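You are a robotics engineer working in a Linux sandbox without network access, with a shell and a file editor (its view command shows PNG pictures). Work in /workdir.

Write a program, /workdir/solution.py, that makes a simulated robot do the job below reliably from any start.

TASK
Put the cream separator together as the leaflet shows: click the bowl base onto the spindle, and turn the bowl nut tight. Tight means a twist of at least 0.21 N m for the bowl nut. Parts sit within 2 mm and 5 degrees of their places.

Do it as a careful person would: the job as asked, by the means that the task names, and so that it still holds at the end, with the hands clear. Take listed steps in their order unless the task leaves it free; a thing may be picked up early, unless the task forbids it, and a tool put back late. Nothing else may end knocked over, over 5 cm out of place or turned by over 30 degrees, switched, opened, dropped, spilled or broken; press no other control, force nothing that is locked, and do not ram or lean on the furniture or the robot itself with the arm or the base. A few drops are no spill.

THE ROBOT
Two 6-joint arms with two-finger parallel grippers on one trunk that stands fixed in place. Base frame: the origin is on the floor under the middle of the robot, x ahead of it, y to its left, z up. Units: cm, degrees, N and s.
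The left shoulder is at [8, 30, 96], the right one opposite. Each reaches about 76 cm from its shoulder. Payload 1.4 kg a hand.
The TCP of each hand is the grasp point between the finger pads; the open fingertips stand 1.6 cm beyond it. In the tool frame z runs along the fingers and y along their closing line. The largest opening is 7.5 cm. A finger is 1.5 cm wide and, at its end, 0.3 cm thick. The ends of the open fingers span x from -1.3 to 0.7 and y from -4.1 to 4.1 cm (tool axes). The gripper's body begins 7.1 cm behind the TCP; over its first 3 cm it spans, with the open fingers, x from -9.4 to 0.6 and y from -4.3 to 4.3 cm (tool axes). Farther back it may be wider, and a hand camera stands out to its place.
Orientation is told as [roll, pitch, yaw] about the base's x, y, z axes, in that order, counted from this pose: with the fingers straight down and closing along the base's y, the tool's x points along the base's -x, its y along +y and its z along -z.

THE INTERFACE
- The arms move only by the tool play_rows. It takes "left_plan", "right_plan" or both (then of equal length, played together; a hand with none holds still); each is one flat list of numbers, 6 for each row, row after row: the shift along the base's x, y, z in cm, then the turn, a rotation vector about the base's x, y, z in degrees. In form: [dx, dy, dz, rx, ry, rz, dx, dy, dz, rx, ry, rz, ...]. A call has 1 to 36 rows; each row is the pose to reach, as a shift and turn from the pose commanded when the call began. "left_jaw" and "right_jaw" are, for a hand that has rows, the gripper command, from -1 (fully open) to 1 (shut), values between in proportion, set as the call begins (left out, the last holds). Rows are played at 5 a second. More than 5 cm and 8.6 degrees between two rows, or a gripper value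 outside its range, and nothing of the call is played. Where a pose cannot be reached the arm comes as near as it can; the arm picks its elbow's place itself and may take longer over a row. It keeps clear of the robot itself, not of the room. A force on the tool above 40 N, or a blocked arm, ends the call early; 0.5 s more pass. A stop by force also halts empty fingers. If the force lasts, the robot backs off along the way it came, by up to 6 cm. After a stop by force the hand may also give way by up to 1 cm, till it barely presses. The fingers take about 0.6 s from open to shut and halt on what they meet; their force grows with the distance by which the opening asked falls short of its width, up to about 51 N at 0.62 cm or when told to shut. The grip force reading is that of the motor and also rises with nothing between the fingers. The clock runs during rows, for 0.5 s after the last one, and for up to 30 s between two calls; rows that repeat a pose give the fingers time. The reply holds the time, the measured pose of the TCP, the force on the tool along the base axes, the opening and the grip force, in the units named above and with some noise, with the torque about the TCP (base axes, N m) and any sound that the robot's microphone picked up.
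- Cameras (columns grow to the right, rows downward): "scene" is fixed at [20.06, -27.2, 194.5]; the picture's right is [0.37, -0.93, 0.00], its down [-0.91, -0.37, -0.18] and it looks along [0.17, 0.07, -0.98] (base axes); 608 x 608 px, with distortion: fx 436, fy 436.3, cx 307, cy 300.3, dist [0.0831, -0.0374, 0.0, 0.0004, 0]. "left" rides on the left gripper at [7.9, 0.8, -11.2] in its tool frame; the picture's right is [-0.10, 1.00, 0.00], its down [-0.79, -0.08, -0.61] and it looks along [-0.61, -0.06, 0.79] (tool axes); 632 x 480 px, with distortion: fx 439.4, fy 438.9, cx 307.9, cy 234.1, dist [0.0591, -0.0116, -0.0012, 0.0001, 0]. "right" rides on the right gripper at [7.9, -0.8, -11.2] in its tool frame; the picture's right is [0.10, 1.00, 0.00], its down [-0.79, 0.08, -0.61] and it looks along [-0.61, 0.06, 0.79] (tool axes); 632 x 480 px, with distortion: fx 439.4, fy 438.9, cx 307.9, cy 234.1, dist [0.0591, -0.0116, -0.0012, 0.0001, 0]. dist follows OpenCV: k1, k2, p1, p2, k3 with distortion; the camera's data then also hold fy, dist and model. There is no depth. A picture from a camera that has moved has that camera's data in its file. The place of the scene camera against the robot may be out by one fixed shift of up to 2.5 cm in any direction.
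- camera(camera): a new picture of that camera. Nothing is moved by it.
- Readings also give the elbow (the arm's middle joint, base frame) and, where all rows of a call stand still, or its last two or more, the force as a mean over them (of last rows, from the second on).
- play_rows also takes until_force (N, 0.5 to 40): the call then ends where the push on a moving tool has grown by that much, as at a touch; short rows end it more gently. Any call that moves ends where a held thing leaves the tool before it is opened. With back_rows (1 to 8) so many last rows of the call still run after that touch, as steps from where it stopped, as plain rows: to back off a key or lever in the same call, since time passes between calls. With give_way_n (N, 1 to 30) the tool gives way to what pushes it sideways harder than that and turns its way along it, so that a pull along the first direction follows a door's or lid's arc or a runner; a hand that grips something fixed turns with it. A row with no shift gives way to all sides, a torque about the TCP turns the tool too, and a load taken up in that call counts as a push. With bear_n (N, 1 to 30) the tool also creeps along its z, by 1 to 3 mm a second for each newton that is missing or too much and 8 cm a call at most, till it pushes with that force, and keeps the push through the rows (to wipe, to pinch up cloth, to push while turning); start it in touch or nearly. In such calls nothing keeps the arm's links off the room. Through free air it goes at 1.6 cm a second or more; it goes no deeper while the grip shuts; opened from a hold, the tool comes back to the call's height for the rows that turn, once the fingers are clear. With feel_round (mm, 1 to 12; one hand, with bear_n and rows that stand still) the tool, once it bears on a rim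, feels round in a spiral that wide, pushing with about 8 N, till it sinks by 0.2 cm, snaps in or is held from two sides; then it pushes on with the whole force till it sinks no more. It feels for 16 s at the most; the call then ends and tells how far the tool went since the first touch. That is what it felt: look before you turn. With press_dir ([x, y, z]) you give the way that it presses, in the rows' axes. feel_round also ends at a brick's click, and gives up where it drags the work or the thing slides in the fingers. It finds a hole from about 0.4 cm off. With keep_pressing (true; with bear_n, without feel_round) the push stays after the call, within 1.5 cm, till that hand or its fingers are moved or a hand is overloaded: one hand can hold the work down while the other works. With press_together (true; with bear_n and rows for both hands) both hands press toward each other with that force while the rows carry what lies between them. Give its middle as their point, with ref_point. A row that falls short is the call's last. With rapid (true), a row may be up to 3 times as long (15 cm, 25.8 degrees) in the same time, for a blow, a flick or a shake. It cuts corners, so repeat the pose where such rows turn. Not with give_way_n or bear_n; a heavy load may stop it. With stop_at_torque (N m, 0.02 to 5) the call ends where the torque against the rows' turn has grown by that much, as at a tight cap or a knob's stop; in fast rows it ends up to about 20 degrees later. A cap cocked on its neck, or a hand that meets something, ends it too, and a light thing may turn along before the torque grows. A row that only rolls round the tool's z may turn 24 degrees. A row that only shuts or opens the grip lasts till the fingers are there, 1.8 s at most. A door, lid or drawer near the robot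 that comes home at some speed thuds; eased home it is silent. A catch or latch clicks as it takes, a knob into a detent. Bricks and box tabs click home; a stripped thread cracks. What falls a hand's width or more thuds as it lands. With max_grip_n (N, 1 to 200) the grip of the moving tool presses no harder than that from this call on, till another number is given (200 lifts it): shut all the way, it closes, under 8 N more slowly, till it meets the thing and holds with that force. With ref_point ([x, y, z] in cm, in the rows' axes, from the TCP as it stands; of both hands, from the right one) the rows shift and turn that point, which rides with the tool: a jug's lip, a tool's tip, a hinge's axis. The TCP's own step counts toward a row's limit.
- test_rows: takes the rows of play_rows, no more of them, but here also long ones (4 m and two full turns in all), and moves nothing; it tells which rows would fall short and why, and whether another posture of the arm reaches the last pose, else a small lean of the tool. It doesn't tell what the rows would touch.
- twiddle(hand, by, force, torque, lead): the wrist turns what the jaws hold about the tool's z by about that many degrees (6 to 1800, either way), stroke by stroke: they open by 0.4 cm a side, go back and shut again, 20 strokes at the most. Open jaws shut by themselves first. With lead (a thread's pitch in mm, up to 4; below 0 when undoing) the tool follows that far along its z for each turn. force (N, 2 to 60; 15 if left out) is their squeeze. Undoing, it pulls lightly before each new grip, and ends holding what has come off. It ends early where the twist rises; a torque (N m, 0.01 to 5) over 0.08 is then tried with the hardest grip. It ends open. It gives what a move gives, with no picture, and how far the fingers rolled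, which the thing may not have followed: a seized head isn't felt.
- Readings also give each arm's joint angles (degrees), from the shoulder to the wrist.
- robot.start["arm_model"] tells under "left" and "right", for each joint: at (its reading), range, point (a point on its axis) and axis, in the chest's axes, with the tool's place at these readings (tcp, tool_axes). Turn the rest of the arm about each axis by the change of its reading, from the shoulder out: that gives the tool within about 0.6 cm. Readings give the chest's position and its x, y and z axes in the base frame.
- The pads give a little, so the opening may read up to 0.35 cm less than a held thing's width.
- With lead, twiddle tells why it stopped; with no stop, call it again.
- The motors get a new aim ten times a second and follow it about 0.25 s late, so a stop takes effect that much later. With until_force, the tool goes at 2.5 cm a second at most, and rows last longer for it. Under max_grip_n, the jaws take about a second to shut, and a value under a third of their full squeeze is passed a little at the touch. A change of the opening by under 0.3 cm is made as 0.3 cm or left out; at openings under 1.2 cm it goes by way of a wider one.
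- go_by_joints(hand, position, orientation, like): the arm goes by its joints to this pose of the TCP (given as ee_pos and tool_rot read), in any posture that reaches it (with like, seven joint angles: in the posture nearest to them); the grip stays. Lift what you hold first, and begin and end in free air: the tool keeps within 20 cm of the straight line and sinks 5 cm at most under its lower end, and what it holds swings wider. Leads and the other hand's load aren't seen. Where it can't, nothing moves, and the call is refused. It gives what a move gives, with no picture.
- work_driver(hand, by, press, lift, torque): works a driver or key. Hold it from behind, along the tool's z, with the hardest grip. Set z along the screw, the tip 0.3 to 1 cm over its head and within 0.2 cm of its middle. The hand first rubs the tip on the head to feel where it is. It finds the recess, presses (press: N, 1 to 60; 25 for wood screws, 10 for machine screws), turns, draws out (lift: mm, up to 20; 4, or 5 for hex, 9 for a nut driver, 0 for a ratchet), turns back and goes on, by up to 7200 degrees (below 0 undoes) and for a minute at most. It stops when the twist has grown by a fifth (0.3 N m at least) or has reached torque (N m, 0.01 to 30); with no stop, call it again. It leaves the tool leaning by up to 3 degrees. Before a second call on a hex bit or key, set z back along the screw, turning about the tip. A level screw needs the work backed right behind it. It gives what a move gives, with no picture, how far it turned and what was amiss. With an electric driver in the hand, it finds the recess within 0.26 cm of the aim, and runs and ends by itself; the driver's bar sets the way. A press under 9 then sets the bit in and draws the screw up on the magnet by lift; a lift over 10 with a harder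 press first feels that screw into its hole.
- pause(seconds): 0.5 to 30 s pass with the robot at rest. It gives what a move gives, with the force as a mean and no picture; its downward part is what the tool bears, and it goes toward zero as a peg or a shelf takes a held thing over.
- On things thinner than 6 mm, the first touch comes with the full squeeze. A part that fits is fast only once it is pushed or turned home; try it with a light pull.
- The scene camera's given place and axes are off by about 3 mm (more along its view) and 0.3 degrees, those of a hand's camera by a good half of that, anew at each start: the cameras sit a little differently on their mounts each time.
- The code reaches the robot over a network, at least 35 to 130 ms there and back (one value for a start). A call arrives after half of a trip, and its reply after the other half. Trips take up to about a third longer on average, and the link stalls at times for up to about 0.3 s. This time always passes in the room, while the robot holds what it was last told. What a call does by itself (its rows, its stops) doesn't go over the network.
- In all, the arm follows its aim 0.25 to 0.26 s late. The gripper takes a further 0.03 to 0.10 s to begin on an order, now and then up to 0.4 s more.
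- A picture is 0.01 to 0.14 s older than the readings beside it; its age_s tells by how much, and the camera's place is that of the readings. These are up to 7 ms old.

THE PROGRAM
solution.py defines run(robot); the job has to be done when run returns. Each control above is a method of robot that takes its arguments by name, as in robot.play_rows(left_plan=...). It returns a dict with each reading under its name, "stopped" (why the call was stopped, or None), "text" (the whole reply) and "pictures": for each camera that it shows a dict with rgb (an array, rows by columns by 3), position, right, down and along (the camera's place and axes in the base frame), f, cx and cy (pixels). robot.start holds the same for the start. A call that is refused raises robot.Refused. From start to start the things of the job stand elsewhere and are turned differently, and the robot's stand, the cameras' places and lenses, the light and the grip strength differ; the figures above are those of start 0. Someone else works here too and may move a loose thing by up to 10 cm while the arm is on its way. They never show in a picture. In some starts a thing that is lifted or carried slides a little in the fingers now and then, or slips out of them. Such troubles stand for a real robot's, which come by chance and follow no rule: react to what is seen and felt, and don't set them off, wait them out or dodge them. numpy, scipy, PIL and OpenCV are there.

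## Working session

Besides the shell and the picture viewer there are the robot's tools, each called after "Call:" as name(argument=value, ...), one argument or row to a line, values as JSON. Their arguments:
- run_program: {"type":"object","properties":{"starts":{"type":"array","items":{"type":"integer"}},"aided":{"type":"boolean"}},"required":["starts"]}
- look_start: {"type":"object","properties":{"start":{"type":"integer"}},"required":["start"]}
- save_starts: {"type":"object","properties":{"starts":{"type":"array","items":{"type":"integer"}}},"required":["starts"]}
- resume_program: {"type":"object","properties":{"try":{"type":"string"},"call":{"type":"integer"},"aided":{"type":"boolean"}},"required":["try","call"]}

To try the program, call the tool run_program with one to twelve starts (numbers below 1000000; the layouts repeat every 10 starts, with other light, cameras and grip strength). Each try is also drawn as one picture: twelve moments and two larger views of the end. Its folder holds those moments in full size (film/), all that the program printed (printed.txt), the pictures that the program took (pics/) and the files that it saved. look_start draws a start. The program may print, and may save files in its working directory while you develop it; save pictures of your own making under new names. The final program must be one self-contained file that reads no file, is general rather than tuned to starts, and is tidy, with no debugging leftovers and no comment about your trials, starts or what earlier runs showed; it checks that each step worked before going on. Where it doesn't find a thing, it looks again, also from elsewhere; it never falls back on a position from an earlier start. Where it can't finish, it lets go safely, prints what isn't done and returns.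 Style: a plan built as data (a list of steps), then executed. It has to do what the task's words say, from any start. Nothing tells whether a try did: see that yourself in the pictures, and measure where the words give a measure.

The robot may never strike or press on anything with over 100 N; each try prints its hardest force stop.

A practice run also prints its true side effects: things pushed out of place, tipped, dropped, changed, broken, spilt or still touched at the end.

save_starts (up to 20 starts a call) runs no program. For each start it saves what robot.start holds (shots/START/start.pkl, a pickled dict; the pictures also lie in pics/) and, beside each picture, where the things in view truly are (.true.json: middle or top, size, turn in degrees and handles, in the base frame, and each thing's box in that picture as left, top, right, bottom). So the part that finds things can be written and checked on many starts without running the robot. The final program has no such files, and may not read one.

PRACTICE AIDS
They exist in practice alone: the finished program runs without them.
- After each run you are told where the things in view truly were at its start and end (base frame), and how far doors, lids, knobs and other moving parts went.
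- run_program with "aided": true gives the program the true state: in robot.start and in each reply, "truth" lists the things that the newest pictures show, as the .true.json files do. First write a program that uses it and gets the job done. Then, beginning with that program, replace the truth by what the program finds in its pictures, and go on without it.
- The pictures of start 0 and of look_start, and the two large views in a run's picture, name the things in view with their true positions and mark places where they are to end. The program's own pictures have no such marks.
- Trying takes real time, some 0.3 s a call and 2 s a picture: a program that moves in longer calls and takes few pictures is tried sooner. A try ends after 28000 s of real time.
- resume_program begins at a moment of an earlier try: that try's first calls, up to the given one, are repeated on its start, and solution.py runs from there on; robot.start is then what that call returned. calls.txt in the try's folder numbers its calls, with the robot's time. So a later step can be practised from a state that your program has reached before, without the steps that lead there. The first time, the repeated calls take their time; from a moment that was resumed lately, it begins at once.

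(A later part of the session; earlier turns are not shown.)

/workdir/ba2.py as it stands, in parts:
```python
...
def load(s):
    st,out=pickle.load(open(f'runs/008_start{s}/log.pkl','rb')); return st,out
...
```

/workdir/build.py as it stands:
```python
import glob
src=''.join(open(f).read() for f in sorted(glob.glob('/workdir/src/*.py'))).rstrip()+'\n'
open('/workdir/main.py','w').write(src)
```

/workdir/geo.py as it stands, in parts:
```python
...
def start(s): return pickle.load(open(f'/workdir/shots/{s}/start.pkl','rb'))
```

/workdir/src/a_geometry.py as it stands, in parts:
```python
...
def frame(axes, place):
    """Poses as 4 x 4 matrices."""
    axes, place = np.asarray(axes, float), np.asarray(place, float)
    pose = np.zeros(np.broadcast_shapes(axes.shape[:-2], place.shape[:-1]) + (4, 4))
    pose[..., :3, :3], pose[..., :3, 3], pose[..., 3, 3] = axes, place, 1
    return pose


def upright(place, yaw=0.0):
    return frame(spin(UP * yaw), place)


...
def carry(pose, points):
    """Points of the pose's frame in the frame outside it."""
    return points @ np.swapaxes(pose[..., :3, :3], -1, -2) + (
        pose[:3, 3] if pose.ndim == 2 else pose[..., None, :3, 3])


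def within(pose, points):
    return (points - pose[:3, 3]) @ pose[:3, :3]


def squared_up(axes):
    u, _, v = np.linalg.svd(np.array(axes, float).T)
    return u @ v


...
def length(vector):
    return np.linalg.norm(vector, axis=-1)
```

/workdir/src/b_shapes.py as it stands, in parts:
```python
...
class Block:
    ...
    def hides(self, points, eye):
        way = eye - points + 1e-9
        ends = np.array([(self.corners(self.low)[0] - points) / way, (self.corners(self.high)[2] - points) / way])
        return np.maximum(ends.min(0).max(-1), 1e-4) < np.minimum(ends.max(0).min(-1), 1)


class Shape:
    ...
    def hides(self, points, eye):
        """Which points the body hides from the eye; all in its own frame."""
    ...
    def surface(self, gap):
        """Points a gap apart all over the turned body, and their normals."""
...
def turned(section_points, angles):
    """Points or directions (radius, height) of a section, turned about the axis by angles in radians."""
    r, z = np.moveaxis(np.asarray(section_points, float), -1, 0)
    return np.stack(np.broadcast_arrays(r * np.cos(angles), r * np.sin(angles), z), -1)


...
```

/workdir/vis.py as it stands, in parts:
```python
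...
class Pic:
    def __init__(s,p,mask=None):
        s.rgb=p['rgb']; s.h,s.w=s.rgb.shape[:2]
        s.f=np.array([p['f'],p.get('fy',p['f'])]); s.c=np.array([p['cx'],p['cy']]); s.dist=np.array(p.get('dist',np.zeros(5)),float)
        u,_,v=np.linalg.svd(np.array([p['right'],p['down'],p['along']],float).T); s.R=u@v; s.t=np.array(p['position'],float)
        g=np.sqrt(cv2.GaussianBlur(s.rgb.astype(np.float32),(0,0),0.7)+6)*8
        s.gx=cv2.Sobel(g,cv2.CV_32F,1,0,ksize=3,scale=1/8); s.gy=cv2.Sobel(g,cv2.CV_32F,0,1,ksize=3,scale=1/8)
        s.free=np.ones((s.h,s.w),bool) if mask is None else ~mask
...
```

View /workdir/v/a.png

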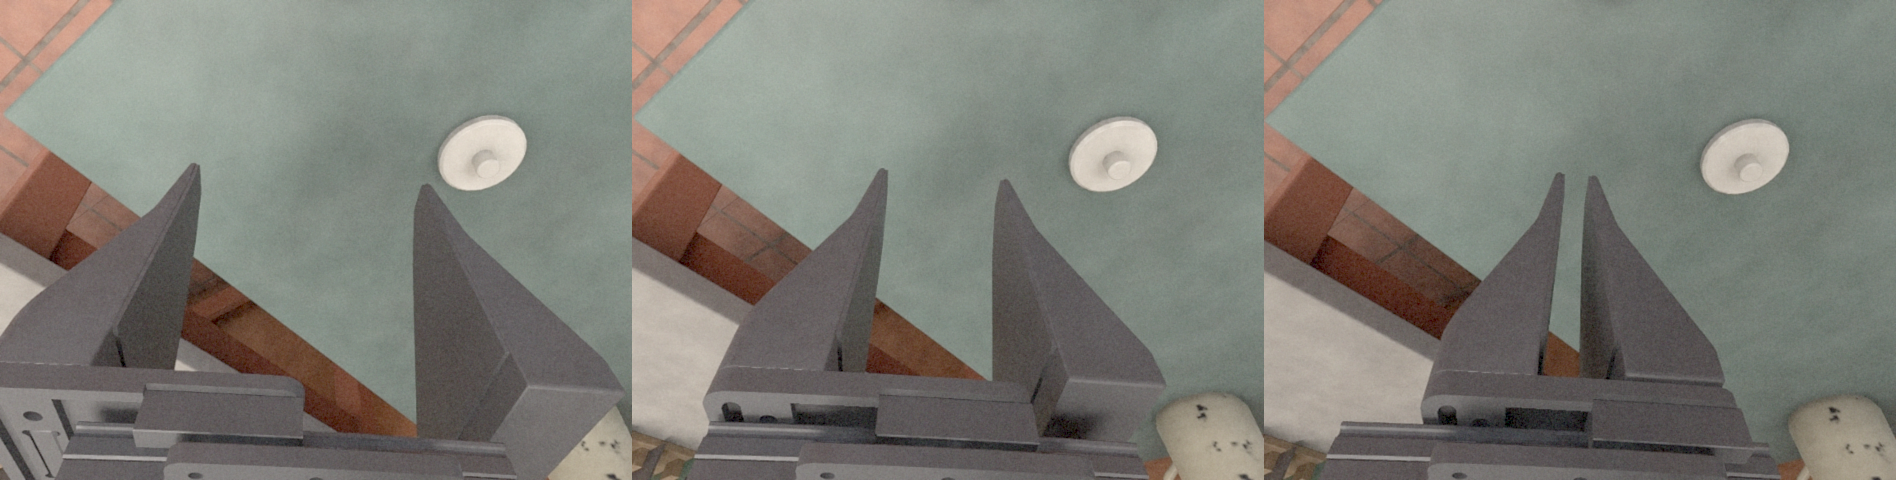

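```bash
cd /workdir && cat > src/c_picture.py <<'EOF'
# ---------------------------------------------------------------- pictures

# Each colour as log(red / green), log(blue / green) and log(brightness / the table's), then their spreads.
COLOURS = {
    "table": (-.26, -.10, -.1, .08, .07, .45),
    "steel": (-.03, .00, .3, .10, .09, .6),
    "white": (.00, -.04, .85, .07, .07, .3),
    "black": (.00, .02, -.6, .12, .12, .35),
    "red": (.95, -.15, .0, .28, .15, .5),
    "brass": (.25, -1.2, -.1, .20, .40, .6),
    "wood": (.30, -.37, .35, .09, .13, .45),
    "blue": (-.65, .42, .1, .25, .16, .5),
}
WAYS = 8


def slopes_of(rgb, blur):
    soft = 8 * np.sqrt(cv2.GaussianBlur(rgb.astype(np.float32), (0, 0), blur) + 6)
    return [cv2.Sobel(soft, cv2.CV_32F, dx, 1 - dx, scale=1 / 8) for dx in (1, 0)]


class Picture:
    """A picture with its lens, its camera's pose and the pixels that the robot does not cover."""

    def __init__(self, shot):
        self.rgb = shot["rgb"]
        self.size = np.array(self.rgb.shape[1::-1])
        self.focal = np.array([shot["f"], shot.get("fy", shot["f"])])
        self.centre = np.array([shot["cx"], shot["cy"]])
        self.lens = np.array(shot.get("dist", np.zeros(5)), float)
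        self.pose = frame(squared_up([shot["right"], shot["down"], shot["along"]]), shot["position"])
        self.free = np.ones(self.rgb.shape[:2], np.uint8)
        self.slopes = slopes_of(self.rgb, 0.7)
        self.layers = {}

    @property
    def eye(self):
        return self.pose[:3, 3]

    def depth(self, points):
        return (points - self.eye) @ self.pose[:3, 2]

    def scale(self, point):
        """Pixels to the centimetre at a point."""
        return self.focal[0] / max(length(point - self.eye), 5)

    def project(self, points):
        local = within(self.pose, points)
        x, y = (np.clip(local[..., i] / np.maximum(local[..., 2], 1e-3), -1.4, 1.4) for i in (0, 1))
        k1, k2, p1, p2, k3 = self.lens
        r = x * x + y * y
        grow = 1 + np.minimum(r, 1.5) * k1 + np.minimum(r, 1.5) ** 2 * (k2 + np.minimum(r, 1.5) * k3)
        return self.centre + self.focal * np.stack([x * grow + 2 * p1 * x * y + p2 * (r + 2 * x * x),
                                                    y * grow + p1 * (r + 2 * y * y) + 2 * p2 * x * y], -1)

    def at_height(self, pixels, height):
        """The points of a level plane that the pixels show."""
        matrix = np.array([[self.focal[0], 0, self.centre[0]], [0, self.focal[1], self.centre[1]], [0, 0, 1]])
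        flat = cv2.undistortPoints(np.array(pixels, float).reshape(-1, 1, 2), matrix, self.lens).reshape(-1, 2)
        rays = np.c_[flat, np.ones(len(flat))] @ self.pose[:3, :3].T
        return self.eye + rays * ((height - self.eye[2]) / np.minimum(rays[:, 2:], -1e-3))

    def cover(self, points, margin):
        """Marks what lies behind the hull of the points as unseen."""
        hull = cv2.convexHull(np.round(self.project(points)).astype(np.int32))
        cv2.fillConvexPoly(self.free, hull, 0)
        cv2.polylines(self.free, [hull], True, 0, 2 * margin)

    def shows(self, pixels):
        cell = np.round(pixels).astype(int)
        kept = np.clip(cell, 3, self.size - 4)
        return (cell == kept).all(-1) & (self.free[kept[..., 1], kept[..., 0]] > 0)

    def across(self, points, tangents):
        """Where edge points show, and the directions across the edges there."""
        pixels = self.project(points)
        along = self.project(points + 0.01 * tangents) - pixels
        return pixels, along[:, ::-1] * [1, -1] / (length(along)[:, None] + 1e-12)

    def nearest_edges(self, pixels, normals, reach):
        """How far along each normal a clear edge lies, and how clear it is."""
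        steps = np.arange(-reach - 0.5, reach + 0.6, 0.5)
        line = pixels[:, None] + steps[:, None] * normals[:, None]
        total = 0
        for aside in (-1.5, 0, 1.5):
            spots = (line + aside * (normals[:, ::-1] * [-1, 1])[:, None]).astype(np.float32)
            for slope, share in zip(self.slopes, normals.T):
                total = total + cv2.remap(slope, spots, None, cv2.INTER_LINEAR) * share[:, None, None]
        strength = np.sqrt((total ** 2).mean(2)) / 3 * self.shows(line)
        before, here, after = strength[:, :-2], strength[:, 1:-1], strength[:, 2:]
        merit = (here >= before) & (here > after) & (before > 0) & (after > 0)
        merit = merit * np.minimum(here, 6 + 0.15 * here) * np.exp(-(steps[1:-1] / reach) ** 2)
        best = np.arange(len(pixels)), merit.argmax(1)
        bend = np.minimum(before[best] - 2 * here[best] + after[best], -1e-6)
        fine = np.clip(0.25 * (before[best] - after[best]) / bend, -0.3, 0.3)
        return steps[1:-1][best[1]] + fine, here[best] * (merit[best] > 0)

    def pull(self, points, tangents, reach, pivot):
        """Matches outline points to the picture's edges.

        Returns the normal equations for a shift and turn of the points about the pivot, and the
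        share of them that lie on an edge.
        """
        pixels, normals = self.across(points, tangents)
        miss, strength = self.nearest_edges(pixels, normals, reach)
        rates = np.stack([((self.project(points + 0.01 * e) - pixels) * normals).sum(1) * 100 for e in np.eye(3)], 1)
        rates = np.c_[rates, np.radians(np.cross(points - pivot, rates))]
        weight = np.clip((strength - 0.8) / 3, 0, 1) / (1 + (miss / (0.3 * reach)) ** 2) ** 2
        weight *= 1 / (1 + weight.sum() / 40)
        on_edge = (np.abs(miss) < 1.1) & (strength > 1.2)
        return rates.T @ (rates * weight[:, None]), rates.T @ (weight * miss), on_edge.mean()

    def tones(self, rgb):
        """Log colour ratios and brightness, balanced by the table's green."""
        def logs(values):
            r, g, b = np.moveaxis(np.log(values.astype(np.float32) + 4), -1, 0)
            return np.stack([r - g, b - g, np.maximum(r, g) / 2 + g / 2], -1)

        sample = logs(self.rgb[::4, ::4][self.free[::4, ::4] > 0])
        green = sample[(sample[:, 0] < -0.09) & (sample[:, 0] < sample[:, 1] + 0.03) & (sample[:, 1] < 0.12)]
        if len(green) < 200:
            return logs(rgb) - np.array([0, 0, math.log(85)], np.float32)
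        return logs(rgb) - (np.median(green, 0) - [*COLOURS["table"][:2], 0]).astype(np.float32)

    def layer(self, shrink):
        """Maps of a shrunken picture: edge evidence by direction, the odds of each colour, what is seen."""
        if shrink not in self.layers:
            def small(image):
                return cv2.resize(image, None, fx=1 / shrink, fy=1 / shrink, interpolation=cv2.INTER_AREA)

            rgb = small(self.rgb.astype(np.float32))
            gx, gy = slopes_of(rgb, 0.6)
            edges = [np.tanh(np.sqrt(((gx * math.cos(a) + gy * math.sin(a)) ** 2).mean(2)) / 4)
                     for a in np.arange(WAYS) * math.pi / WAYS]
            edges = [cv2.GaussianBlur(edges[i] - edges[i - WAYS // 2], (0, 0), 0.5) for i in range(WAYS)]
            tones = self.tones(cv2.GaussianBlur(rgb, (0, 0), 0.6))
            odds = np.array([np.exp(-0.5 * (((tones - c[:3]) / c[3:]) ** 2).sum(-1)) for c in COLOURS.values()])
            odds = np.minimum(2 * odds / (odds.sum(0) + 0.02), 1)
            seen = small(self.free.astype(np.float32)) > 0.9
            self.layers[shrink] = np.concatenate([edges, odds, [seen]]).astype(np.float32) * seen
        return self.layers[shrink]

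    def match(self, members, radius):
        """Slides the look of some shapes, given with their poses, over the picture by up to a radius in pixels.

        Returns the shifts and a score of up to 1 for each.
        """
        place = members[0][1][:3, 3]
        shrink = max(1, round(self.scale(place) / 6))
        maps = self.layer(shrink)
        span = math.ceil(radius / shrink)
        shifts = np.stack(np.meshgrid(*[np.arange(-span, span + 1)] * 2), -1).reshape(-1, 2)

        def share(pixels, planes):
            cells = np.round((pixels + 0.5) / shrink - 0.5).astype(int)
            total, seen = np.zeros((2, 2 * span + 1, 2 * span + 1), np.float32)
            for (x, y), plane in zip(cells - span, planes):
                x0, y0 = max(x, 0), max(y, 0)
                x1, y1 = min(x + 2 * span + 1, maps.shape[2]), min(y + 2 * span + 1, maps.shape[1])
                if x0 < x1 and y0 < y1:
                    total[y0 - y:y1 - y, x0 - x:x1 - x] += maps[plane, y0:y1, x0:x1]
                    seen[y0 - y:y1 - y, x0 - x:x1 - x] += maps[-1, y0:y1, x0:x1]
            return (total / np.maximum(seen, 0.6 * len(cells) + 1)).ravel()

        edges, skin, planes, about = look_of(members, self.eye, 2.5 * shrink / self.scale(place))
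        pixels, normals = self.across(edges[:, 0], edges[:, 1])
        ways = np.round(np.arctan2(normals[:, 1], normals[:, 0]) / math.pi * WAYS).astype(int) % WAYS
        own = WAYS + list(COLOURS).index(members[0][0].colour)
        colour = share(self.project(skin), planes) - 0.5 * share(self.project(about), [own] * len(about))
        return shifts * shrink, 0.6 * share(pixels, ways) + 0.4 * colour


def look_of(members, eye, gap):
    """The outline of a group of shapes, points on its skin with their colours' maps, and points beside it."""
    def unhidden(points):
        return ~np.any([shape.hides(within(pose, points), within(pose, eye)) for shape, pose in members], 0)

    edges, skin, planes = [], [], []
    for shape, pose in members:
        outline = shape.outline(within(pose, eye), gap, blocks=False) @ pose[:3, :3].T
        outline[:, 0] += pose[:3, 3]
        edges.append(outline[unhidden(outline[:, 0] + 0.04 * outline[:, 2])])
        points, normals = np.moveaxis(shape.surface(max(shape.radius / 8, 0.3)) @ pose[:3, :3].T, 1, 0)
        points = points + pose[:3, 3] + 0.04 * normals
        facing = (normals * (eye - points)).sum(1) / length(eye - points)
        points = points[(facing > np.arange(len(points)) * 0.618 % 1) & unhidden(points)]
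        skin.append(points)
        planes += [WAYS + list(COLOURS).index(shape.colour)] * len(points)
    shape, pose = members[0]
    angles = np.linspace(0, 2 * math.pi, 24, False)
    hole = shape.corners[:, 0].min() - 0.7
    rings = [(shape.radius + 0.8, 0), (shape.radius + 0.8, shape.height / 2)] + [(hole, 0)] * (hole > 1)
    about = carry(pose, np.concatenate([turned(ring, angles) for ring in rings]))
    return np.concatenate(edges), np.concatenate(skin), planes, about[unhidden(about)]


def group_at(kind, place):
    """The shapes seen where a part waits: itself and its stand, if that is round."""
    members = [(SHAPES[kind], upright(place))]
    stand, height = STANDS.get(kind, (None, 0))
    if stand and SHAPES[stand].radius and abs(place[2] - TABLE - height) < 0.5:
        members.append((SHAPES[stand], upright(place - UP * height)))
    return members


def search(picture, kind, height, low, high):
    """Where a kind of part may stand at a height between two corners of the table: (score, place), best first."""
    middle = np.append((np.array(low) + high) / 2, height)
    tile = min(length(middle - picture.eye) / 8, 12)
    lift = UP * SHAPES[kind].height / 2
    found = []
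    for x, y in itertools.product(*(np.arange(a + tile / 2, b + tile / 2, tile) for a, b in zip(low, high))):
        place = np.array([x, y, height])
        corners = picture.project(place + lift + tile / 2 * np.array([[1, 1, 0], [1, -1, 0], [-1, 1, 0], [-1, -1, 0]]))
        pixel = picture.project(place + lift)
        if picture.depth(place) < 8 or not picture.shows(np.vstack([corners, pixel])).any():
            continue
        shifts, scores = picture.match(group_at(kind, place), np.abs(corners - pixel).max())
        places = picture.at_height(pixel + shifts, height + lift[2]) - lift
        scores = scores * (np.abs(places - place).max(1) < 0.55 * tile)
        while scores.max() > 0.2:
            best = scores.argmax()
            found.append((float(scores[best]), places[best]))
            scores = scores * (length(places - places[best]) > 2)
    kept = []
    for score, place in sorted(found, key=lambda hit: -hit[0]):
        if all(length(place - other) > 2 for _, other in kept):
            kept.append((score, place))
    return kept


EOF
python3 build.py && cat > t_find.py <<'EOF'
import pickle,time,sys
from main import *
np.set_printoptions(precision=1,suppress=True,linewidth=200)
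KINDS=[k for k in SHAPES if k not in('holder','peg','seal stand')]
res={}
for s in map(int,sys.argv[1:]):
    st,out=pickle.load(open(f'runs/010_start{s}/log.pkl','rb')); c=out[0][2]; p=Picture(c['pictures']['scene']); t=time.time(); txt=''
    for k in KINDS:
        f=search(p,k,TABLE+STANDS.get(k,(0,0))[1],(20,-85),(86,47)); n=7 if k=='cone disc' else 1; res[s,k]=f
        tr=[np.array(x['centre'][:2]) for x in c['truth'] if x['name']==k]
        e=max(min(length(x[1][:2]-t_) for t_ in tr) for x in f[:n]) if tr and f else -1
        txt+=f" {k.split()[-1][:4]} {f[n-1][0] if len(f)>=n else 0:.2f}/{f[n][0] if len(f)>n else 0:.2f}"+('!' if e>4.5 else '')
    print(s,round(time.time()-t),txt)
pickle.dump(res,open(f'find{sys.argv[1]}.pkl','wb'))
EOF
export OMP_NUM_THREADS=1 OPENBLAS_NUM_THREADS=1; python3 t_find.py 20 21 32 23 24 > /tmp/a.txt & python3 t_find.py 25 26 27 28 29 > /tmp/b.txt; wait; cat /tmp/a.txt /tmp/b.txt
```

```text
Traceback (most recent call last):
  File "/workdir/t_find.py", line 9, in <module>
    f=search(p,k,TABLE+STANDS.get(k,(0,0))[1],(20,-85),(86,47)); n=7 if k=='cone disc' else 1; res[s,k]=f
  File "/workdir/main.py", line 491, in search
    shifts, scores = picture.match(group_at(kind, place), np.abs(corners - pixel).max())
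                     ~~~~~~~~~~~~~^^^^^^^^^^^^^^^^^^^^^^^^^^^^^^^^^^^^^^^^^^^^^^^^^^^^^^
  File "/workdir/main.py", line 438, in match
    edges, skin, planes, about = look_of(members, self.eye, 2.5 * shrink / self.scale(place))
                                 ~~~~~~~^^^^^^^^^^^^^^^^^^^^^^^^^^^^^^^^^^^^^^^^^^^^^^^^^^^^^
  File "/workdir/main.py", line 465, in look_of
    rings = [(shape.radius + 0.8, 0), (shape.radius + 0.8, shape.height / 2)] + [(hole, 0)] * (hole > 1)
                                                                                ~~~~~~~~~~~~^~~~~~~~~~~~
TypeError: can't multiply sequence by non-int of type 'numpy.bool'
Traceback (most recent call last):
  File "/workdir/t_find.py", line 9, in <module>
    f=search(p,k,TABLE+STANDS.get(k,(0,0))[1],(20,-85),(86,47)); n=7 if k=='cone disc' else 1; res[s,k]=f
  File "/workdir/main.py", line 491, in search
    shifts, scores = picture.match(group_at(kind, place), np.abs(corners - pixel).max())
                     ~~~~~~~~~~~~~^^^^^^^^^^^^^^^^^^^^^^^^^^^^^^^^^^^^^^^^^^^^^^^^^^^^^^
  File "/workdir/main.py", line 438, in match
    edges, skin, planes, about = look_of(members, self.eye, 2.5 * shrink / self.scale(place))
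                                 ~~~~~~~^^^^^^^^^^^^^^^^^^^^^^^^^^^^^^^^^^^^^^^^^^^^^^^^^^^^^
  File "/workdir/main.py", line 465, in look_of
    rings = [(shape.radius + 0.8, 0), (shape.radius + 0.8, shape.height / 2)] + [(hole, 0)] * (hole > 1)
                                                                                ~~~~~~~~~~~~^~~~~~~~~~~~
TypeError: can't multiply sequence by non-int of type 'numpy.bool'
```

```bash
cd /workdir && sed -i 's/\[(hole, 0)\] \* (hole > 1)/[(hole, 0)] * int(hole > 1)/' src/c_picture.py && python3 build.py && export OMP_NUM_THREADS=1 OPENBLAS_NUM_THREADS=1; python3 t_find.py 20 21 32 23 24 > /tmp/a.txt & python3 t_find.py 25 26 27 28 29 > /tmp/b.txt; wait; cat /tmp/a.txt /tmp/b.txt
```

```text
20 13  unit 0.53/0.44 base 0.57/0.36 seal 0.42/0.34 dist 0.61/0.32 disc 0.60/0.47 disc 0.59/0.37 hood 0.43/0.39 nut 0.63/0.41 guar 0.72/0.41 spou 0.62/0.41 spou 0.64/0.30 cham 0.61/0.53 floa 0.61/0.34 tank 0.63/0.36 stop 0.51/0.42
21 11  unit 0.43/0.37 base 0.59/0.38 seal 0.32/0.32! dist 0.71/0.35 disc 0.57/0.43 disc 0.63/0.43 hood 0.52/0.51! nut 0.72/0.58 guar 0.69/0.36 spou 0.66/0.50 spou 0.64/0.29 cham 0.62/0.55 floa 0.69/0.51 tank 0.58/0.41 stop 0.60/0.44
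32 13  unit 0.49/0.43 base 0.67/0.46 seal 0.38/0.33 dist 0.68/0.41 disc 0.55/0.49 disc 0.60/0.40 hood 0.60/0.56 nut 0.77/0.47 guar 0.73/0.42 spou 0.60/0.49 spou 0.66/0.27 cham 0.66/0.51 floa 0.72/0.56 tank 0.59/0.41 stop 0.59/0.40
23 12  unit 0.57/0.42 base 0.51/0.37 seal 0.37/0.35! dist 0.58/0.35 disc 0.54/0.43 disc 0.57/0.32 hood 0.37/0.36 nut 0.64/0.42 guar 0.63/0.41 spou 0.57/0.37 spou 0.64/0.35 cham 0.52/0.46 floa 0.56/0.38 tank 0.52/0.41 stop 0.46/0.35
24 14  unit 0.45/0.45 base 0.39/0.37 seal 0.49/0.32 dist 0.62/0.37 disc 0.49/0.43 disc 0.57/0.47 hood 0.37/0.33! nut 0.61/0.43 guar 0.69/0.39 spou 0.47/0.38 spou 0.60/0.32 cham 0.41/0.39 floa 0.54/0.47 tank 0.35/0.34 stop 0.51/0.51
25 13  unit 0.48/0.45 base 0.37/0.36 seal 0.42/0.37 dist 0.57/0.33 disc 0.45/0.41 disc 0.54/0.37 hood 0.39/0.33! nut 0.63/0.39 guar 0.71/0.38 spou 0.42/0.33 spou 0.62/0.30 cham 0.38/0.35 floa 0.60/0.40 tank 0.35/0.34 stop 0.57/0.40
26 12  unit 0.47/0.43 base 0.54/0.37 seal 0.35/0.34! dist 0.62/0.34 disc 0.53/0.49 disc 0.56/0.35 hood 0.47/0.42 nut 0.66/0.43 guar 0.73/0.39 spou 0.60/0.41 spou 0.64/0.30 cham 0.61/0.52 floa 0.57/0.37 tank 0.58/0.37 stop 0.52/0.40
27 13  unit 0.49/0.40 base 0.65/0.45 seal 0.32/0.31! dist 0.66/0.41 disc 0.50/0.50 disc 0.59/0.27 hood 0.57/0.56 nut 0.77/0.45 guar 0.71/0.42 spou 0.61/0.52 spou 0.63/0.28 cham 0.68/0.52 floa 0.68/0.46 tank 0.55/0.41 stop 0.57/0.39
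28 12  unit 0.48/0.43 base 0.70/0.42 seal 0.34/0.32! dist 0.65/0.39 disc 0.49/0.48! disc 0.56/0.35 hood 0.59/0.51! nut 0.77/0.47 guar 0.64/0.39 spou 0.59/0.45 spou 0.59/0.27 cham 0.63/0.48 floa 0.72/0.61 tank 0.44/0.37 stop 0.55/0.39
29 12  unit 0.44/0.40 base 0.60/0.42 seal 0.33/0.32! dist 0.65/0.36 disc 0.52/0.49! disc 0.54/0.38 hood 0.56/0.55! nut 0.71/0.53 guar 0.65/0.37 spou 0.63/0.45 spou 0.62/0.29 cham 0.65/0.53 floa 0.62/0.52 tank 0.54/0.41 stop 0.53/0.41
```

```bash
cd /workdir && cat > t_col.py <<'EOF'
import pickle,time,sys
from main import *
np.set_printoptions(precision=2,suppress=True,linewidth=200)
res={**pickle.load(open('find20.pkl','rb')),**pickle.load(open('find25.pkl','rb'))}
KINDS=[k for k in SHAPES if k not in('holder','peg','seal stand')]
GT={}; S={}
for s in (20,21,32,23,24,25,26,27,28,29):
    st,out=pickle.load(open(f'runs/010_start{s}/log.pkl','rb')); c=out[0][2]; p=Picture(c['pictures']['scene'])
    T={}
    for x in c['truth']:
        q=np.array(x['centre'][:2])
        if 'spout' in x['name']: q=q-(x['size'][0]-11)/2*np.array([math.cos(math.radians(x['yaw'])),math.sin(math.radians(x['yaw']))])
        T.setdefault(x['name'],[]).append(q)
    A=[];B=[]
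    for k in('milk distributor','top disc','bowl guard','skim spout','cream spout','float chamber','milk float'): A.append(np.r_[T[k][0],1]);B.append(res[s,k][0][1][:2])
    M=np.linalg.lstsq(np.array(A),np.array(B),rcond=None)[0]; G=[]
    for k in KINDS:
        z=TABLE+STANDS.get(k,(0,0))[1]
        for q in ([np.r_[q,1]@M for q in T[k]] if k in T else [res[s,k][0][1][:2]]):
            pl=np.r_[q,z]; sh,sc=p.match(group_at(k,pl),3); l=UP*SHAPES[k].height/2; pl=p.at_height(p.project(pl+l)+sh[sc.argmax()],z+l[2])[0]-l; G.append((k,pl))
            e,skin,planes,ab=look_of(group_at(k,pl),p.eye,.6); tn=p.tones(cv2.GaussianBlur(p.rgb.astype(np.float32),(0,0),.6)); u=np.round(p.project(skin)).astype(int); planes=np.array(planes)
            for pn in set(planes): S.setdefault((list(COLOURS)[pn-WAYS],k),[]).append(tn[u[planes==pn,1],u[planes==pn,0]])
    u=np.round(p.project(np.array([[x,y,74.] for x in(60,75) for y in(13,-52,-8,-36)]))).astype(int); S.setdefault(('table',''),[]).append(tn[u[:,1],u[:,0]])
    GT[s]=G; print(s,[np.round(g[1][:2]).tolist() for g in G if g[0] not in T], np.round(tn[u[0,1],u[0,0]],2))
pickle.dump(GT,open('gt.pkl','wb'))
for k in sorted(S):
    a=np.vstack(S[k]); print(k,*np.percentile(a,[10,50,90],0).T)
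EOF
python3 t_col.py
```

```text
20 [[49.0, -32.0], [34.0, -48.0], [45.0, -81.0], [56.0, 7.0], [65.0, -74.0]] [-0.08 -0.06  0.06]
21 [[58.0, -13.0], [40.0, -28.0], [48.0, -60.0], [67.0, 23.0], [73.0, -44.0]] [-0.25 -0.12  0.37]
32 [[58.0, -15.0], [43.0, -30.0], [40.0, -59.0], [64.0, 24.0], [69.0, -45.0]] [-0.26 -0.09  0.09]
23 [[58.0, -12.0], [41.0, -26.0], [55.0, -61.0], [63.0, 26.0], [70.0, -53.0]] [-0.28 -0.11  0.08]
24 [[54.0, -26.0], [43.0, -28.0], [49.0, -61.0], [65.0, 27.0], [44.0, 7.0]] [-0.09 -0.18  0.13]
25 [[53.0, -24.0], [42.0, -25.0], [45.0, -56.0], [39.0, 34.0], [72.0, -49.0]] [-0.11 -0.19  0.06]
26 [[59.0, -13.0], [43.0, -28.0], [43.0, -58.0], [68.0, 22.0], [70.0, -48.0]] [-0.26 -0.08  0.05]
27 [[58.0, -13.0], [43.0, -28.0], [40.0, -59.0], [64.0, 26.0], [65.0, -57.0]] [-0.28 -0.11  0.06]
28 [[58.0, -14.0], [40.0, -28.0], [44.0, -60.0], [67.0, 21.0], [74.0, -43.0]] [-0.26 -0.11  0.08]
29 [[57.0, -13.0], [42.0, -28.0], [40.0, -58.0], [65.0, 25.0], [50.0, -45.0]] [-0.28 -0.09  0.09]
('black', 'tank stopper') [-0.19 -0.04  0.2 ] [-0.36 -0.11 -0.04] [-1.07 -0.67 -0.14]
('blue', 'top disc') [-0.53 -0.33 -0.06] [0.07 0.3  0.4 ] [-0.45  0.02  0.25]
('brass', 'bowl nut') [-0.02  0.1   0.26] [-0.86 -0.63 -0.42] [-0.53  0.16  0.61]
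('brass', 'cream spout') [0.05 0.25 0.44] [-1.35 -1.03 -0.53] [-0.61 -0.3   0.02]
('brass', 'milk distributor') [-0.02  0.15  0.36] [-1.12 -0.76 -0.36] [-0.55 -0.1   0.37]
('red', 'bowl guard') [0.36 0.68 1.  ] [-0.29 -0.19 -0.13] [-0.6  -0.19  0.11]
('red', 'bowl seal') [0.25 0.37 0.52] [-0.4  -0.3  -0.21] [0.01 0.16 0.41]
('red', 'drive unit') [0.28 0.89 1.02] [-0.27 -0.2  -0.15] [-0.34 -0.1   0.12]
('steel', 'bowl base') [-0.12 -0.09  0.08] [-0.14 -0.07 -0.05] [0.13 0.6  1.06]
('steel', 'bowl hood') [-0.22 -0.08  0.1 ] [-0.2  -0.1   0.01] [-0.39  0.05  0.65]
('steel', 'cone disc') [-0.08  0.01  0.15] [-0.26 -0.13 -0.04] [-0.05  0.3   0.61]
('steel', 'float chamber') [-0.1  -0.07  0.1 ] [-0.16 -0.08 -0.06] [-0.14  0.27  0.59]
('steel', 'milk tank') [-0.12 -0.07  0.03] [-0.18 -0.09 -0.04] [-0.36  0.04  0.55]
('steel', 'skim spout') [-0.11 -0.07  0.1 ] [-0.16 -0.08 -0.06] [-0.29  0.09  0.38]
('table', '') [-0.28 -0.24  0.84] [-0.22 -0.11 -0.09] [-0.23 -0.05  0.12]
('white', 'milk float') [-0.11 -0.07  0.09] [-0.17 -0.11 -0.09] [0.46 0.83 0.96]
('wood', 'cone disc') [0.04 0.11 0.25] [-0.36 -0.3  -0.2 ] [0.22 0.5  0.73]
('wood', 'tank stopper') [0.03 0.13 0.23] [-0.4  -0.33 -0.23] [-0.19  0.15  0.42]
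('wood', 'top disc') [-0.14  0.04  0.2 ] [-0.25 -0.09  0.13] [-0.36 -0.12  0.15]
```

```bash
cd /workdir && cat > t_col2.py <<'EOF'
import pickle,geo
from main import *
np.set_printoptions(precision=2,suppress=True,linewidth=200)
def lg(v): r,g,b=np.log(v+4.); return np.array([r-g,b-g,g])
L=[(s,pickle.load(open(f'runs/010_start{s}/log.pkl','rb'))[1][0][2]) for s in (20,21,32,23,24,25,26,27,28,29)]+[(s,geo.start(s)) for s in range(10)]
GT=pickle.load(open('gt.pkl','rb'))
for s,c in L:
    p=Picture(c['pictures']['scene']); G=dict(GT[32 if s%10==2 else 20+s%10])
    X=np.array([[x,y,74.] for x in np.arange(38,80,2) for y in np.arange(-65,20,2)]); u=p.project(X); u=np.round(u[p.shows(u)]).astype(int); t=np.median([lg(v) for v in p.rgb[u[:,1],u[:,0]]],0)
    u=np.round(p.project(G['float chamber']+turned([4.3,1],np.arange(20)))).astype(int); f=np.median([lg(v) for v in p.rgb[u[:,1],u[:,0]]],0)
    print(s,t,f-t)
EOF
python3 t_col2.py
```

```text
20 [-0.1  -0.11  4.51] [0.18 0.02 0.19]
21 [-0.08 -0.15  4.23] [0.17 0.04 0.48]
32 [-0.08 -0.11  4.43] [0.17 0.04 0.18]
23 [-0.1  -0.1   4.53] [ 0.18  0.04 -0.08]
24 [-0.06 -0.19  4.49] [0.16 0.04 0.24]
25 [-0.07 -0.19  4.55] [0.18 0.03 0.08]
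26 [-0.11 -0.12  4.38] [0.19 0.04 0.14]
27 [-0.13 -0.09  4.47] [0.17 0.04 0.25]
28 [-0.23 -0.08  4.38] [0.18 0.02 0.17]
29 [-0.14 -0.05  4.43] [0.18 0.03 0.21]
0 [-0.03 -0.18  4.36] [0.17 0.02 0.09]
1 [-0.11 -0.13  4.28] [0.14 0.04 0.4 ]
2 [-0.08 -0.08  4.45] [0.13 0.02 0.35]
3 [-0.17 -0.03  4.28] [0.17 0.04 0.2 ]
4 [-0.12 -0.14  4.28] [ 0.14  0.01 -0.04]
5 [-0.14 -0.07  4.14] [0.16 0.03 0.05]
6 [-0.08 -0.12  4.39] [0.16 0.03 0.08]
7 [-0.18 -0.09  4.45] [0.17 0.03 0.14]
8 [-0.08 -0.11  4.32] [0.13 0.03 0.04]
9 [-0.15 -0.09  4.19] [0.19 0.02 0.36]
```

```bash
cd /workdir && python3 - <<'EOF'
import re
s=open('src/c_picture.py').read()
a=s.index('COLOURS = {'); b=s.index('WAYS = 8')
s=s[:a]+'''COLOURS = {
    "table": (-.17, -.035, -.1, .05, .05, .45),
    "steel": (.01, -.01, .3, .07, .07, .6),
    "white": (.01, -.03, .8, .05, .05, .3),
    "black": (.02, -.02, -.7, .10, .10, .3),
    "red": (.85, -.13, -.1, .26, .10, .5),
    "brass": (.25, -.85, -.1, .15, .32, .6),
    "wood": (.23, -.27, .3, .07, .08, .4),
    "blue": (-.35, .4, 0, .17, .12, .5),
}
'''+s[b:]
a=s.index('        sample = logs('); b=s.index('    def layer(')
s=s[:a]+'''        sample = cv2.blur(self.rgb, (5, 5))[::4, ::4][self.free[::4, ::4] > 0]
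        sample = logs(sample[sample[:, 1] > 25])
        sample = sample[sample[:, 1] < 0.12]
        green = sample[sample[:, 0] < np.percentile(sample[:, 0], 8) + 0.06]
        return logs(rgb) - (np.median(green, 0) - [*COLOURS["table"][:2], 0]).astype(np.float32)

'''+s[b:]
s=s.replace('''                return cv2.resize(image, None, fx=1 / shrink, fy=1 / shrink, interpolation=cv2.INTER_AREA)''','''                how = cv2.INTER_AREA if shrink >= 1 else cv2.INTER_CUBIC
                return np.maximum(cv2.resize(image, None, fx=1 / shrink, fy=1 / shrink, interpolation=how), 0)''')
s=s.replace('shrink = max(1, round(self.scale(place) / 6))','shrink = 2.0 ** round(math.log2(max(self.scale(place), 4) / 8))')
s=s.replace('''        own = WAYS + list(COLOURS).index(members[0][0].colour)
        colour = share(self.project(skin), planes) - 0.5 * share(self.project(about), [own] * len(about))
        return shifts * shrink, 0.6 * share(pixels, ways) + 0.4 * colour''','''        own = WAYS + list(COLOURS).index(members[0][0].colour)
        self.parts = [share(pixels, ways), share(self.project(skin), planes), share(self.project(about), [own] * len(about)), share(self.project(about), [WAYS] * len(about)), share(self.project(about), [WAYS + 6] * len(about))]
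        return shifts * shrink, 0.7 * self.parts[0] + 0.3 * self.parts[1] - 0.15 * self.parts[2]''')
s=s.replace("found.append((float(scores[best]), places[best]))","found.append((float(scores[best]), places[best], [float(a[best]) for a in picture.parts]))")
s=s.replace('''    for score, place in sorted(found, key=lambda hit: -hit[0]):
        if all(length(place - other) > 2 for _, other in kept):
            kept.append((score, place))''','''    for hit in sorted(found, key=lambda hit: -hit[0]):
        if all(length(hit[1] - other[1]) > 2 for other in kept):
            kept.append(hit)''')
open('src/c_picture.py','w').write(s)
EOF
python3 build.py && export OMP_NUM_THREADS=1 OPENBLAS_NUM_THREADS=1; python3 t_find.py 20 21 32 23 24 > /tmp/a.txt & python3 t_find.py 25 26 27 28 29 > /tmp/b.txt; wait; cat /tmp/a.txt /tmp/b.txt; python3 t_col.py
```

```text
20 28  unit 0.46/0.39 base 0.53/0.31 seal 0.55/0.29 dist 0.56/0.33 disc 0.56/0.43 disc 0.57/0.41 hood 0.43/0.35 nut 0.57/0.39 guar 0.63/0.34 spou 0.56/0.35 spou 0.52/0.29 cham 0.55/0.49 floa 0.66/0.40 tank 0.56/0.28 stop 0.53/0.34
21 22  unit 0.37/0.34 base 0.64/0.34 seal 0.55/0.45 dist 0.70/0.33 disc 0.57/0.42 disc 0.61/0.46 hood 0.50/0.49! nut 0.70/0.57 guar 0.62/0.29 spou 0.59/0.43 spou 0.53/0.29 cham 0.61/0.50 floa 0.69/0.59 tank 0.50/0.31 stop 0.55/0.40
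32 29  unit 0.45/0.36 base 0.63/0.39 seal 0.55/0.43 dist 0.64/0.34 disc 0.51/0.42 disc 0.59/0.42 hood 0.56/0.50 nut 0.71/0.43 guar 0.64/0.36 spou 0.56/0.41 spou 0.55/0.29 cham 0.60/0.47 floa 0.73/0.57 tank 0.53/0.35 stop 0.54/0.32
23 24  unit 0.51/0.40 base 0.53/0.31 seal 0.49/0.32 dist 0.57/0.27 disc 0.52/0.40 disc 0.55/0.34 hood 0.38/0.29 nut 0.61/0.35 guar 0.58/0.34 spou 0.53/0.30 spou 0.53/0.29 cham 0.49/0.39 floa 0.64/0.40 tank 0.45/0.34 stop 0.52/0.32
24 24  unit 0.39/0.37 base 0.55/0.33 seal 0.51/0.34 dist 0.60/0.39 disc 0.60/0.41 disc 0.60/0.49 hood 0.44/0.38 nut 0.57/0.42 guar 0.61/0.31 spou 0.54/0.34 spou 0.51/0.26 cham 0.53/0.47 floa 0.61/0.48 tank 0.49/0.33 stop 0.50/0.41
25 22  unit 0.40/0.39 base 0.48/0.36 seal 0.49/0.30 dist 0.53/0.30 disc 0.52/0.46 disc 0.57/0.39 hood 0.42/0.32 nut 0.56/0.33 guar 0.61/0.31 spou 0.51/0.31 spou 0.53/0.24 cham 0.52/0.44 floa 0.66/0.34 tank 0.50/0.40 stop 0.53/0.29
26 22  unit 0.41/0.39 base 0.48/0.30 seal 0.54/0.29 dist 0.59/0.34 disc 0.50/0.43 disc 0.57/0.43 hood 0.45/0.37 nut 0.62/0.37 guar 0.64/0.33 spou 0.53/0.34 spou 0.51/0.27 cham 0.55/0.46 floa 0.60/0.42 tank 0.50/0.27 stop 0.50/0.34
27 25  unit 0.43/0.36 base 0.63/0.39 seal 0.51/0.35 dist 0.63/0.35 disc 0.49/0.42 disc 0.58/0.30 hood 0.55/0.50 nut 0.75/0.42 guar 0.63/0.33 spou 0.56/0.44 spou 0.52/0.28 cham 0.60/0.46 floa 0.71/0.49 tank 0.52/0.32 stop 0.55/0.31
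28 26  unit 0.40/0.33 base 0.66/0.34 seal 0.52/0.41 dist 0.64/0.33 disc 0.43/0.41 disc 0.55/0.37 hood 0.53/0.47! nut 0.74/0.43 guar 0.55/0.32 spou 0.52/0.36 spou 0.46/0.27 cham 0.55/0.43 floa 0.74/0.64 tank 0.38/0.30 stop 0.52/0.31
29 21  unit 0.37/0.36 base 0.54/0.36 seal 0.49/0.34 dist 0.62/0.36 disc 0.50/0.45 disc 0.55/0.46 hood 0.51/0.46 nut 0.74/0.56 guar 0.59/0.30 spou 0.56/0.36 spou 0.51/0.30 cham 0.57/0.49 floa 0.68/0.51 tank 0.51/0.32 stop 0.54/0.38
20 [[49.0, -32.0], [34.0, -48.0], [45.0, -81.0], [56.0, 7.0], [65.0, -74.0]] [0.01 0.   0.08]
21 [[58.0, -13.0], [40.0, -28.0], [48.0, -60.0], [68.0, 23.0], [73.0, -44.0]] [-0.18 -0.04  0.15]
32 [[59.0, -15.0], [43.0, -30.0], [40.0, -59.0], [64.0, 24.0], [69.0, -45.0]] [-0.18 -0.03  0.09]
23 [[58.0, -12.0], [41.0, -26.0], [55.0, -61.0], [63.0, 26.0], [70.0, -53.0]] [-0.19 -0.04  0.09]
24 [[59.0, -13.0], [43.0, -28.0], [48.0, -61.0], [65.0, 27.0], [69.0, -55.0]] [-0.18 -0.03  0.12]
25 [[53.0, -24.0], [42.0, -25.0], [45.0, -56.0], [65.0, 26.0], [72.0, -49.0]] [-0.2  -0.04 -0.06]
26 [[59.0, -13.0], [43.0, -28.0], [43.0, -58.0], [68.0, 22.0], [70.0, -48.0]] [-0.17 -0.02  0.07]
27 [[58.0, -13.0], [43.0, -28.0], [40.0, -59.0], [64.0, 26.0], [66.0, -57.0]] [-0.19 -0.05  0.07]
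28 [[58.0, -14.0], [40.0, -28.0], [44.0, -60.0], [67.0, 21.0], [74.0, -43.0]] [-0.16 -0.04  0.12]
29 [[53.0, -29.0], [42.0, -28.0], [40.0, -58.0], [65.0, 25.0], [50.0, -45.0]] [-0.19 -0.03  0.08]
('black', 'tank stopper') [-0.1   0.03  0.21] [-0.24 -0.03  0.03] [-1.09 -0.73 -0.34]
('blue', 'top disc') [-0.46 -0.28 -0.03] [0.17 0.39 0.47] [-0.45  0.    0.2 ]
('brass', 'bowl nut') [0.04 0.17 0.22] [-0.76 -0.55 -0.35] [-0.56  0.14  0.6 ]
('brass', 'cream spout') [0.1  0.32 0.41] [-1.27 -0.95 -0.45] [-0.6  -0.32 -0.06]
('brass', 'milk distributor') [0.05 0.21 0.36] [-1.02 -0.67 -0.28] [-0.54 -0.12  0.36]
('red', 'bowl guard') [0.43 0.72 1.04] [-0.18 -0.11 -0.06] [-0.6  -0.2   0.07]
('red', 'bowl seal') [0.34 0.44 0.5 ] [-0.29 -0.23 -0.15] [0.01 0.16 0.29]
('red', 'drive unit') [0.17 0.98 1.1 ] [-0.18 -0.13 -0.05] [-0.35 -0.11  0.03]
('steel', 'bowl base') [-0.04 -0.    0.02] [-0.02  0.01  0.02] [0.12 0.6  1.01]
('steel', 'bowl hood') [-0.16 -0.01  0.09] [-0.1  -0.01  0.09] [-0.42  0.02  0.64]
('steel', 'cone disc') [-0.    0.06  0.16] [-0.17 -0.05  0.04] [-0.05  0.28  0.57]
('steel', 'float chamber') [-0.01  0.01  0.04] [-0.03 -0.01  0.01] [-0.15  0.27  0.54]
('steel', 'milk tank') [-0.05  0.01  0.06] [-0.05 -0.01  0.03] [-0.38 -0.    0.57]
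('steel', 'skim spout') [-0.03  0.01  0.04] [-0.04 -0.01  0.01] [-0.29  0.08  0.31]
('table', '') [-0.19 -0.17  0.93] [-0.15 -0.04 -0.02] [-0.23 -0.07  0.1 ]
('white', 'milk float') [-0.03  0.01  0.02] [-0.05 -0.04 -0.02] [0.49 0.82 0.92]
('wood', 'cone disc') [0.13 0.18 0.22] [-0.27 -0.22 -0.14] [0.22 0.5  0.66]
('wood', 'tank stopper') [0.1  0.21 0.25] [-0.33 -0.26 -0.18] [-0.21  0.11  0.35]
('wood', 'top disc') [-0.06  0.11  0.18] [-0.17 -0.01  0.22] [-0.41 -0.14  0.09]
```

```bash
cd /workdir && cat > t_w.py <<'EOF'
import pickle
from main import *
np.set_printoptions(precision=2,suppress=True,linewidth=200)
res={**pickle.load(open('find20.pkl','rb')),**pickle.load(open('find25.pkl','rb'))}; GT=pickle.load(open('gt.pkl','rb'))
for s in(25,29): GT[s][0]=('drive unit',np.array([57.5,-12,74]))
KINDS=[k for k in SHAPES if k not in('holder','peg','seal stand')]
for k in KINDS:
    P=[];N=[]
    for s in GT:
        for sc,pl,f in res[s,k]:
            d=[(length(pl[:2]-g[:2]),n) for n,g in GT[s]]; dd,n=min(d)
            if min(a for a,n in d if n==k)<2: P.append(f)
            else: N.append((f,n if dd<SHAPES[n].radius+SHAPES[k].radius-.5 else 'none',s,pl))
    w=np.array([.55,.45,-.25,0,0]); N.sort(key=lambda a:-np.dot(a[0],w)); nn=[a for a in N if a[1]=='none']
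    print(k[-9:].ljust(9),len(P),np.min(P,0),np.median(P,0)[2:],round(min(np.dot(P,w)),2),'|',N[0][1][-5:],np.array(N[0][0]),round(np.dot(N[0][0],w),2),'|',*( (np.array(nn[0][0]),round(np.dot(nn[0][0],w),2),nn[0][3][:2].round()) if nn else ()))
EOF
python3 t_w.py
```

```text
rive unit 27 [0.06 0.79 0.24 0.13 0.  ] [0.52 0.3  0.  ] 0.24 |  unit [0.08 0.99 0.2  0.66 0.  ] 0.44 | [0.09 0.9  0.26 0.1  0.07] 0.39 [ 28. -12.]
bowl base 14 [0.06 0.64 0.1  0.48 0.  ] [0.26 0.84 0.  ] 0.26 |  hood [0.21 0.87 0.1  1.   0.  ] 0.48 | [0.16 0.97 0.57 0.3  0.02] 0.38 [ 91. -63.]
bowl seal 10 [0.32 0.66 0.02 0.23 0.41] [0.03 0.29 0.54] 0.52 |  base [0.64 0.   0.   0.67 0.  ] 0.35 | [0.12 0.99 0.76 0.   0.18] 0.32 [ 20. -29.]
stributor 10 [0.39 0.89 0.   0.8  0.  ] [0.01 0.97 0.  ] 0.6 | l nut [0.29 0.51 0.   1.   0.  ] 0.39 | [0.06 0.95 0.49 0.28 0.06] 0.34 [78. 35.]
cone disc 70 [0.29 0.69 0.   0.   0.62] [0.08 0.06 0.85] 0.5 | float [0.4  0.61 0.1  1.   0.  ] 0.47 | [0.19 0.76 0.34 0.48 0.04] 0.36 [ 92. -60.]
top disc  10 [0.43 0.73 0.   0.13 0.52] [0.   0.15 0.78] 0.59 |  disc [0.6  0.23 0.   0.   0.91] 0.43 | [0.17 0.64 0.17 0.26 0.11] 0.34 [ 32. -38.]
bowl hood 10 [0.32 0.51 0.06 0.94 0.  ] [0.13 0.99 0.  ] 0.4 |  base [0.41 0.9  0.21 1.   0.  ] 0.58 | [0.15 0.74 0.17 0.74 0.02] 0.38 [ 92. -60.]
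bowl nut  10 [0.38 0.87 0.   0.87 0.  ] [0.01 0.96 0.  ] 0.63 | butor [0.5  0.99 0.57 0.11 0.07] 0.58 | [0.11 0.96 0.5  0.   0.02] 0.37 [72. 38.]
owl guard 11 [0.19 0.42 0.04 0.51 0.  ] [0.09 0.62 0.01] 0.25 |  unit [0.27 1.   0.9  0.06 0.  ] 0.37 | [0.13 0.84 0.46 0.16 0.24] 0.34 [ 21. -44.]
kim spout 23 [0.1  0.61 0.12 0.51 0.  ] [0.39 0.59 0.  ] 0.24 | amber [0.3  0.96 0.41 0.66 0.  ] 0.5 | [0.17 0.92 0.3  0.08 0.  ] 0.43 [ 87. -68.]
eam spout 11 [0.1  0.68 0.05 0.53 0.  ] [0.09 0.81 0.01] 0.25 | spout [0.17 0.71 0.26 0.68 0.  ] 0.35 |
t chamber 17 [0.04 0.75 0.06 0.61 0.  ] [0.25 0.84 0.  ] 0.28 | spout [0.38 0.83 0.13 0.95 0.  ] 0.55 | [0.21 0.92 0.42 0.31 0.  ] 0.43 [ 87. -69.]
ilk float 10 [0.48 0.85 0.   0.87 0.  ] [0. 1. 0.] 0.65 |  base [0.51 0.96 0.03 0.92 0.  ] 0.7 | [0.14 0.91 0.46 0.19 0.03] 0.37 [77. 31.]
milk tank 21 [0.05 0.72 0.03 0.7  0.  ] [0.14 0.9  0.  ] 0.3 |  tank [0.16 0.83 0.07 1.   0.  ] 0.44 | [0.1  0.9  0.18 0.72 0.  ] 0.42 [85. -2.]
k stopper 10 [0.38 0.73 0.04 0.11 0.5 ] [0.06 0.22 0.73] 0.55 |  seal [0.18 0.71 0.   0.   1.  ] 0.42 | [0.05 0.76 0.   0.   1.  ] 0.37 [47.  3.]
```

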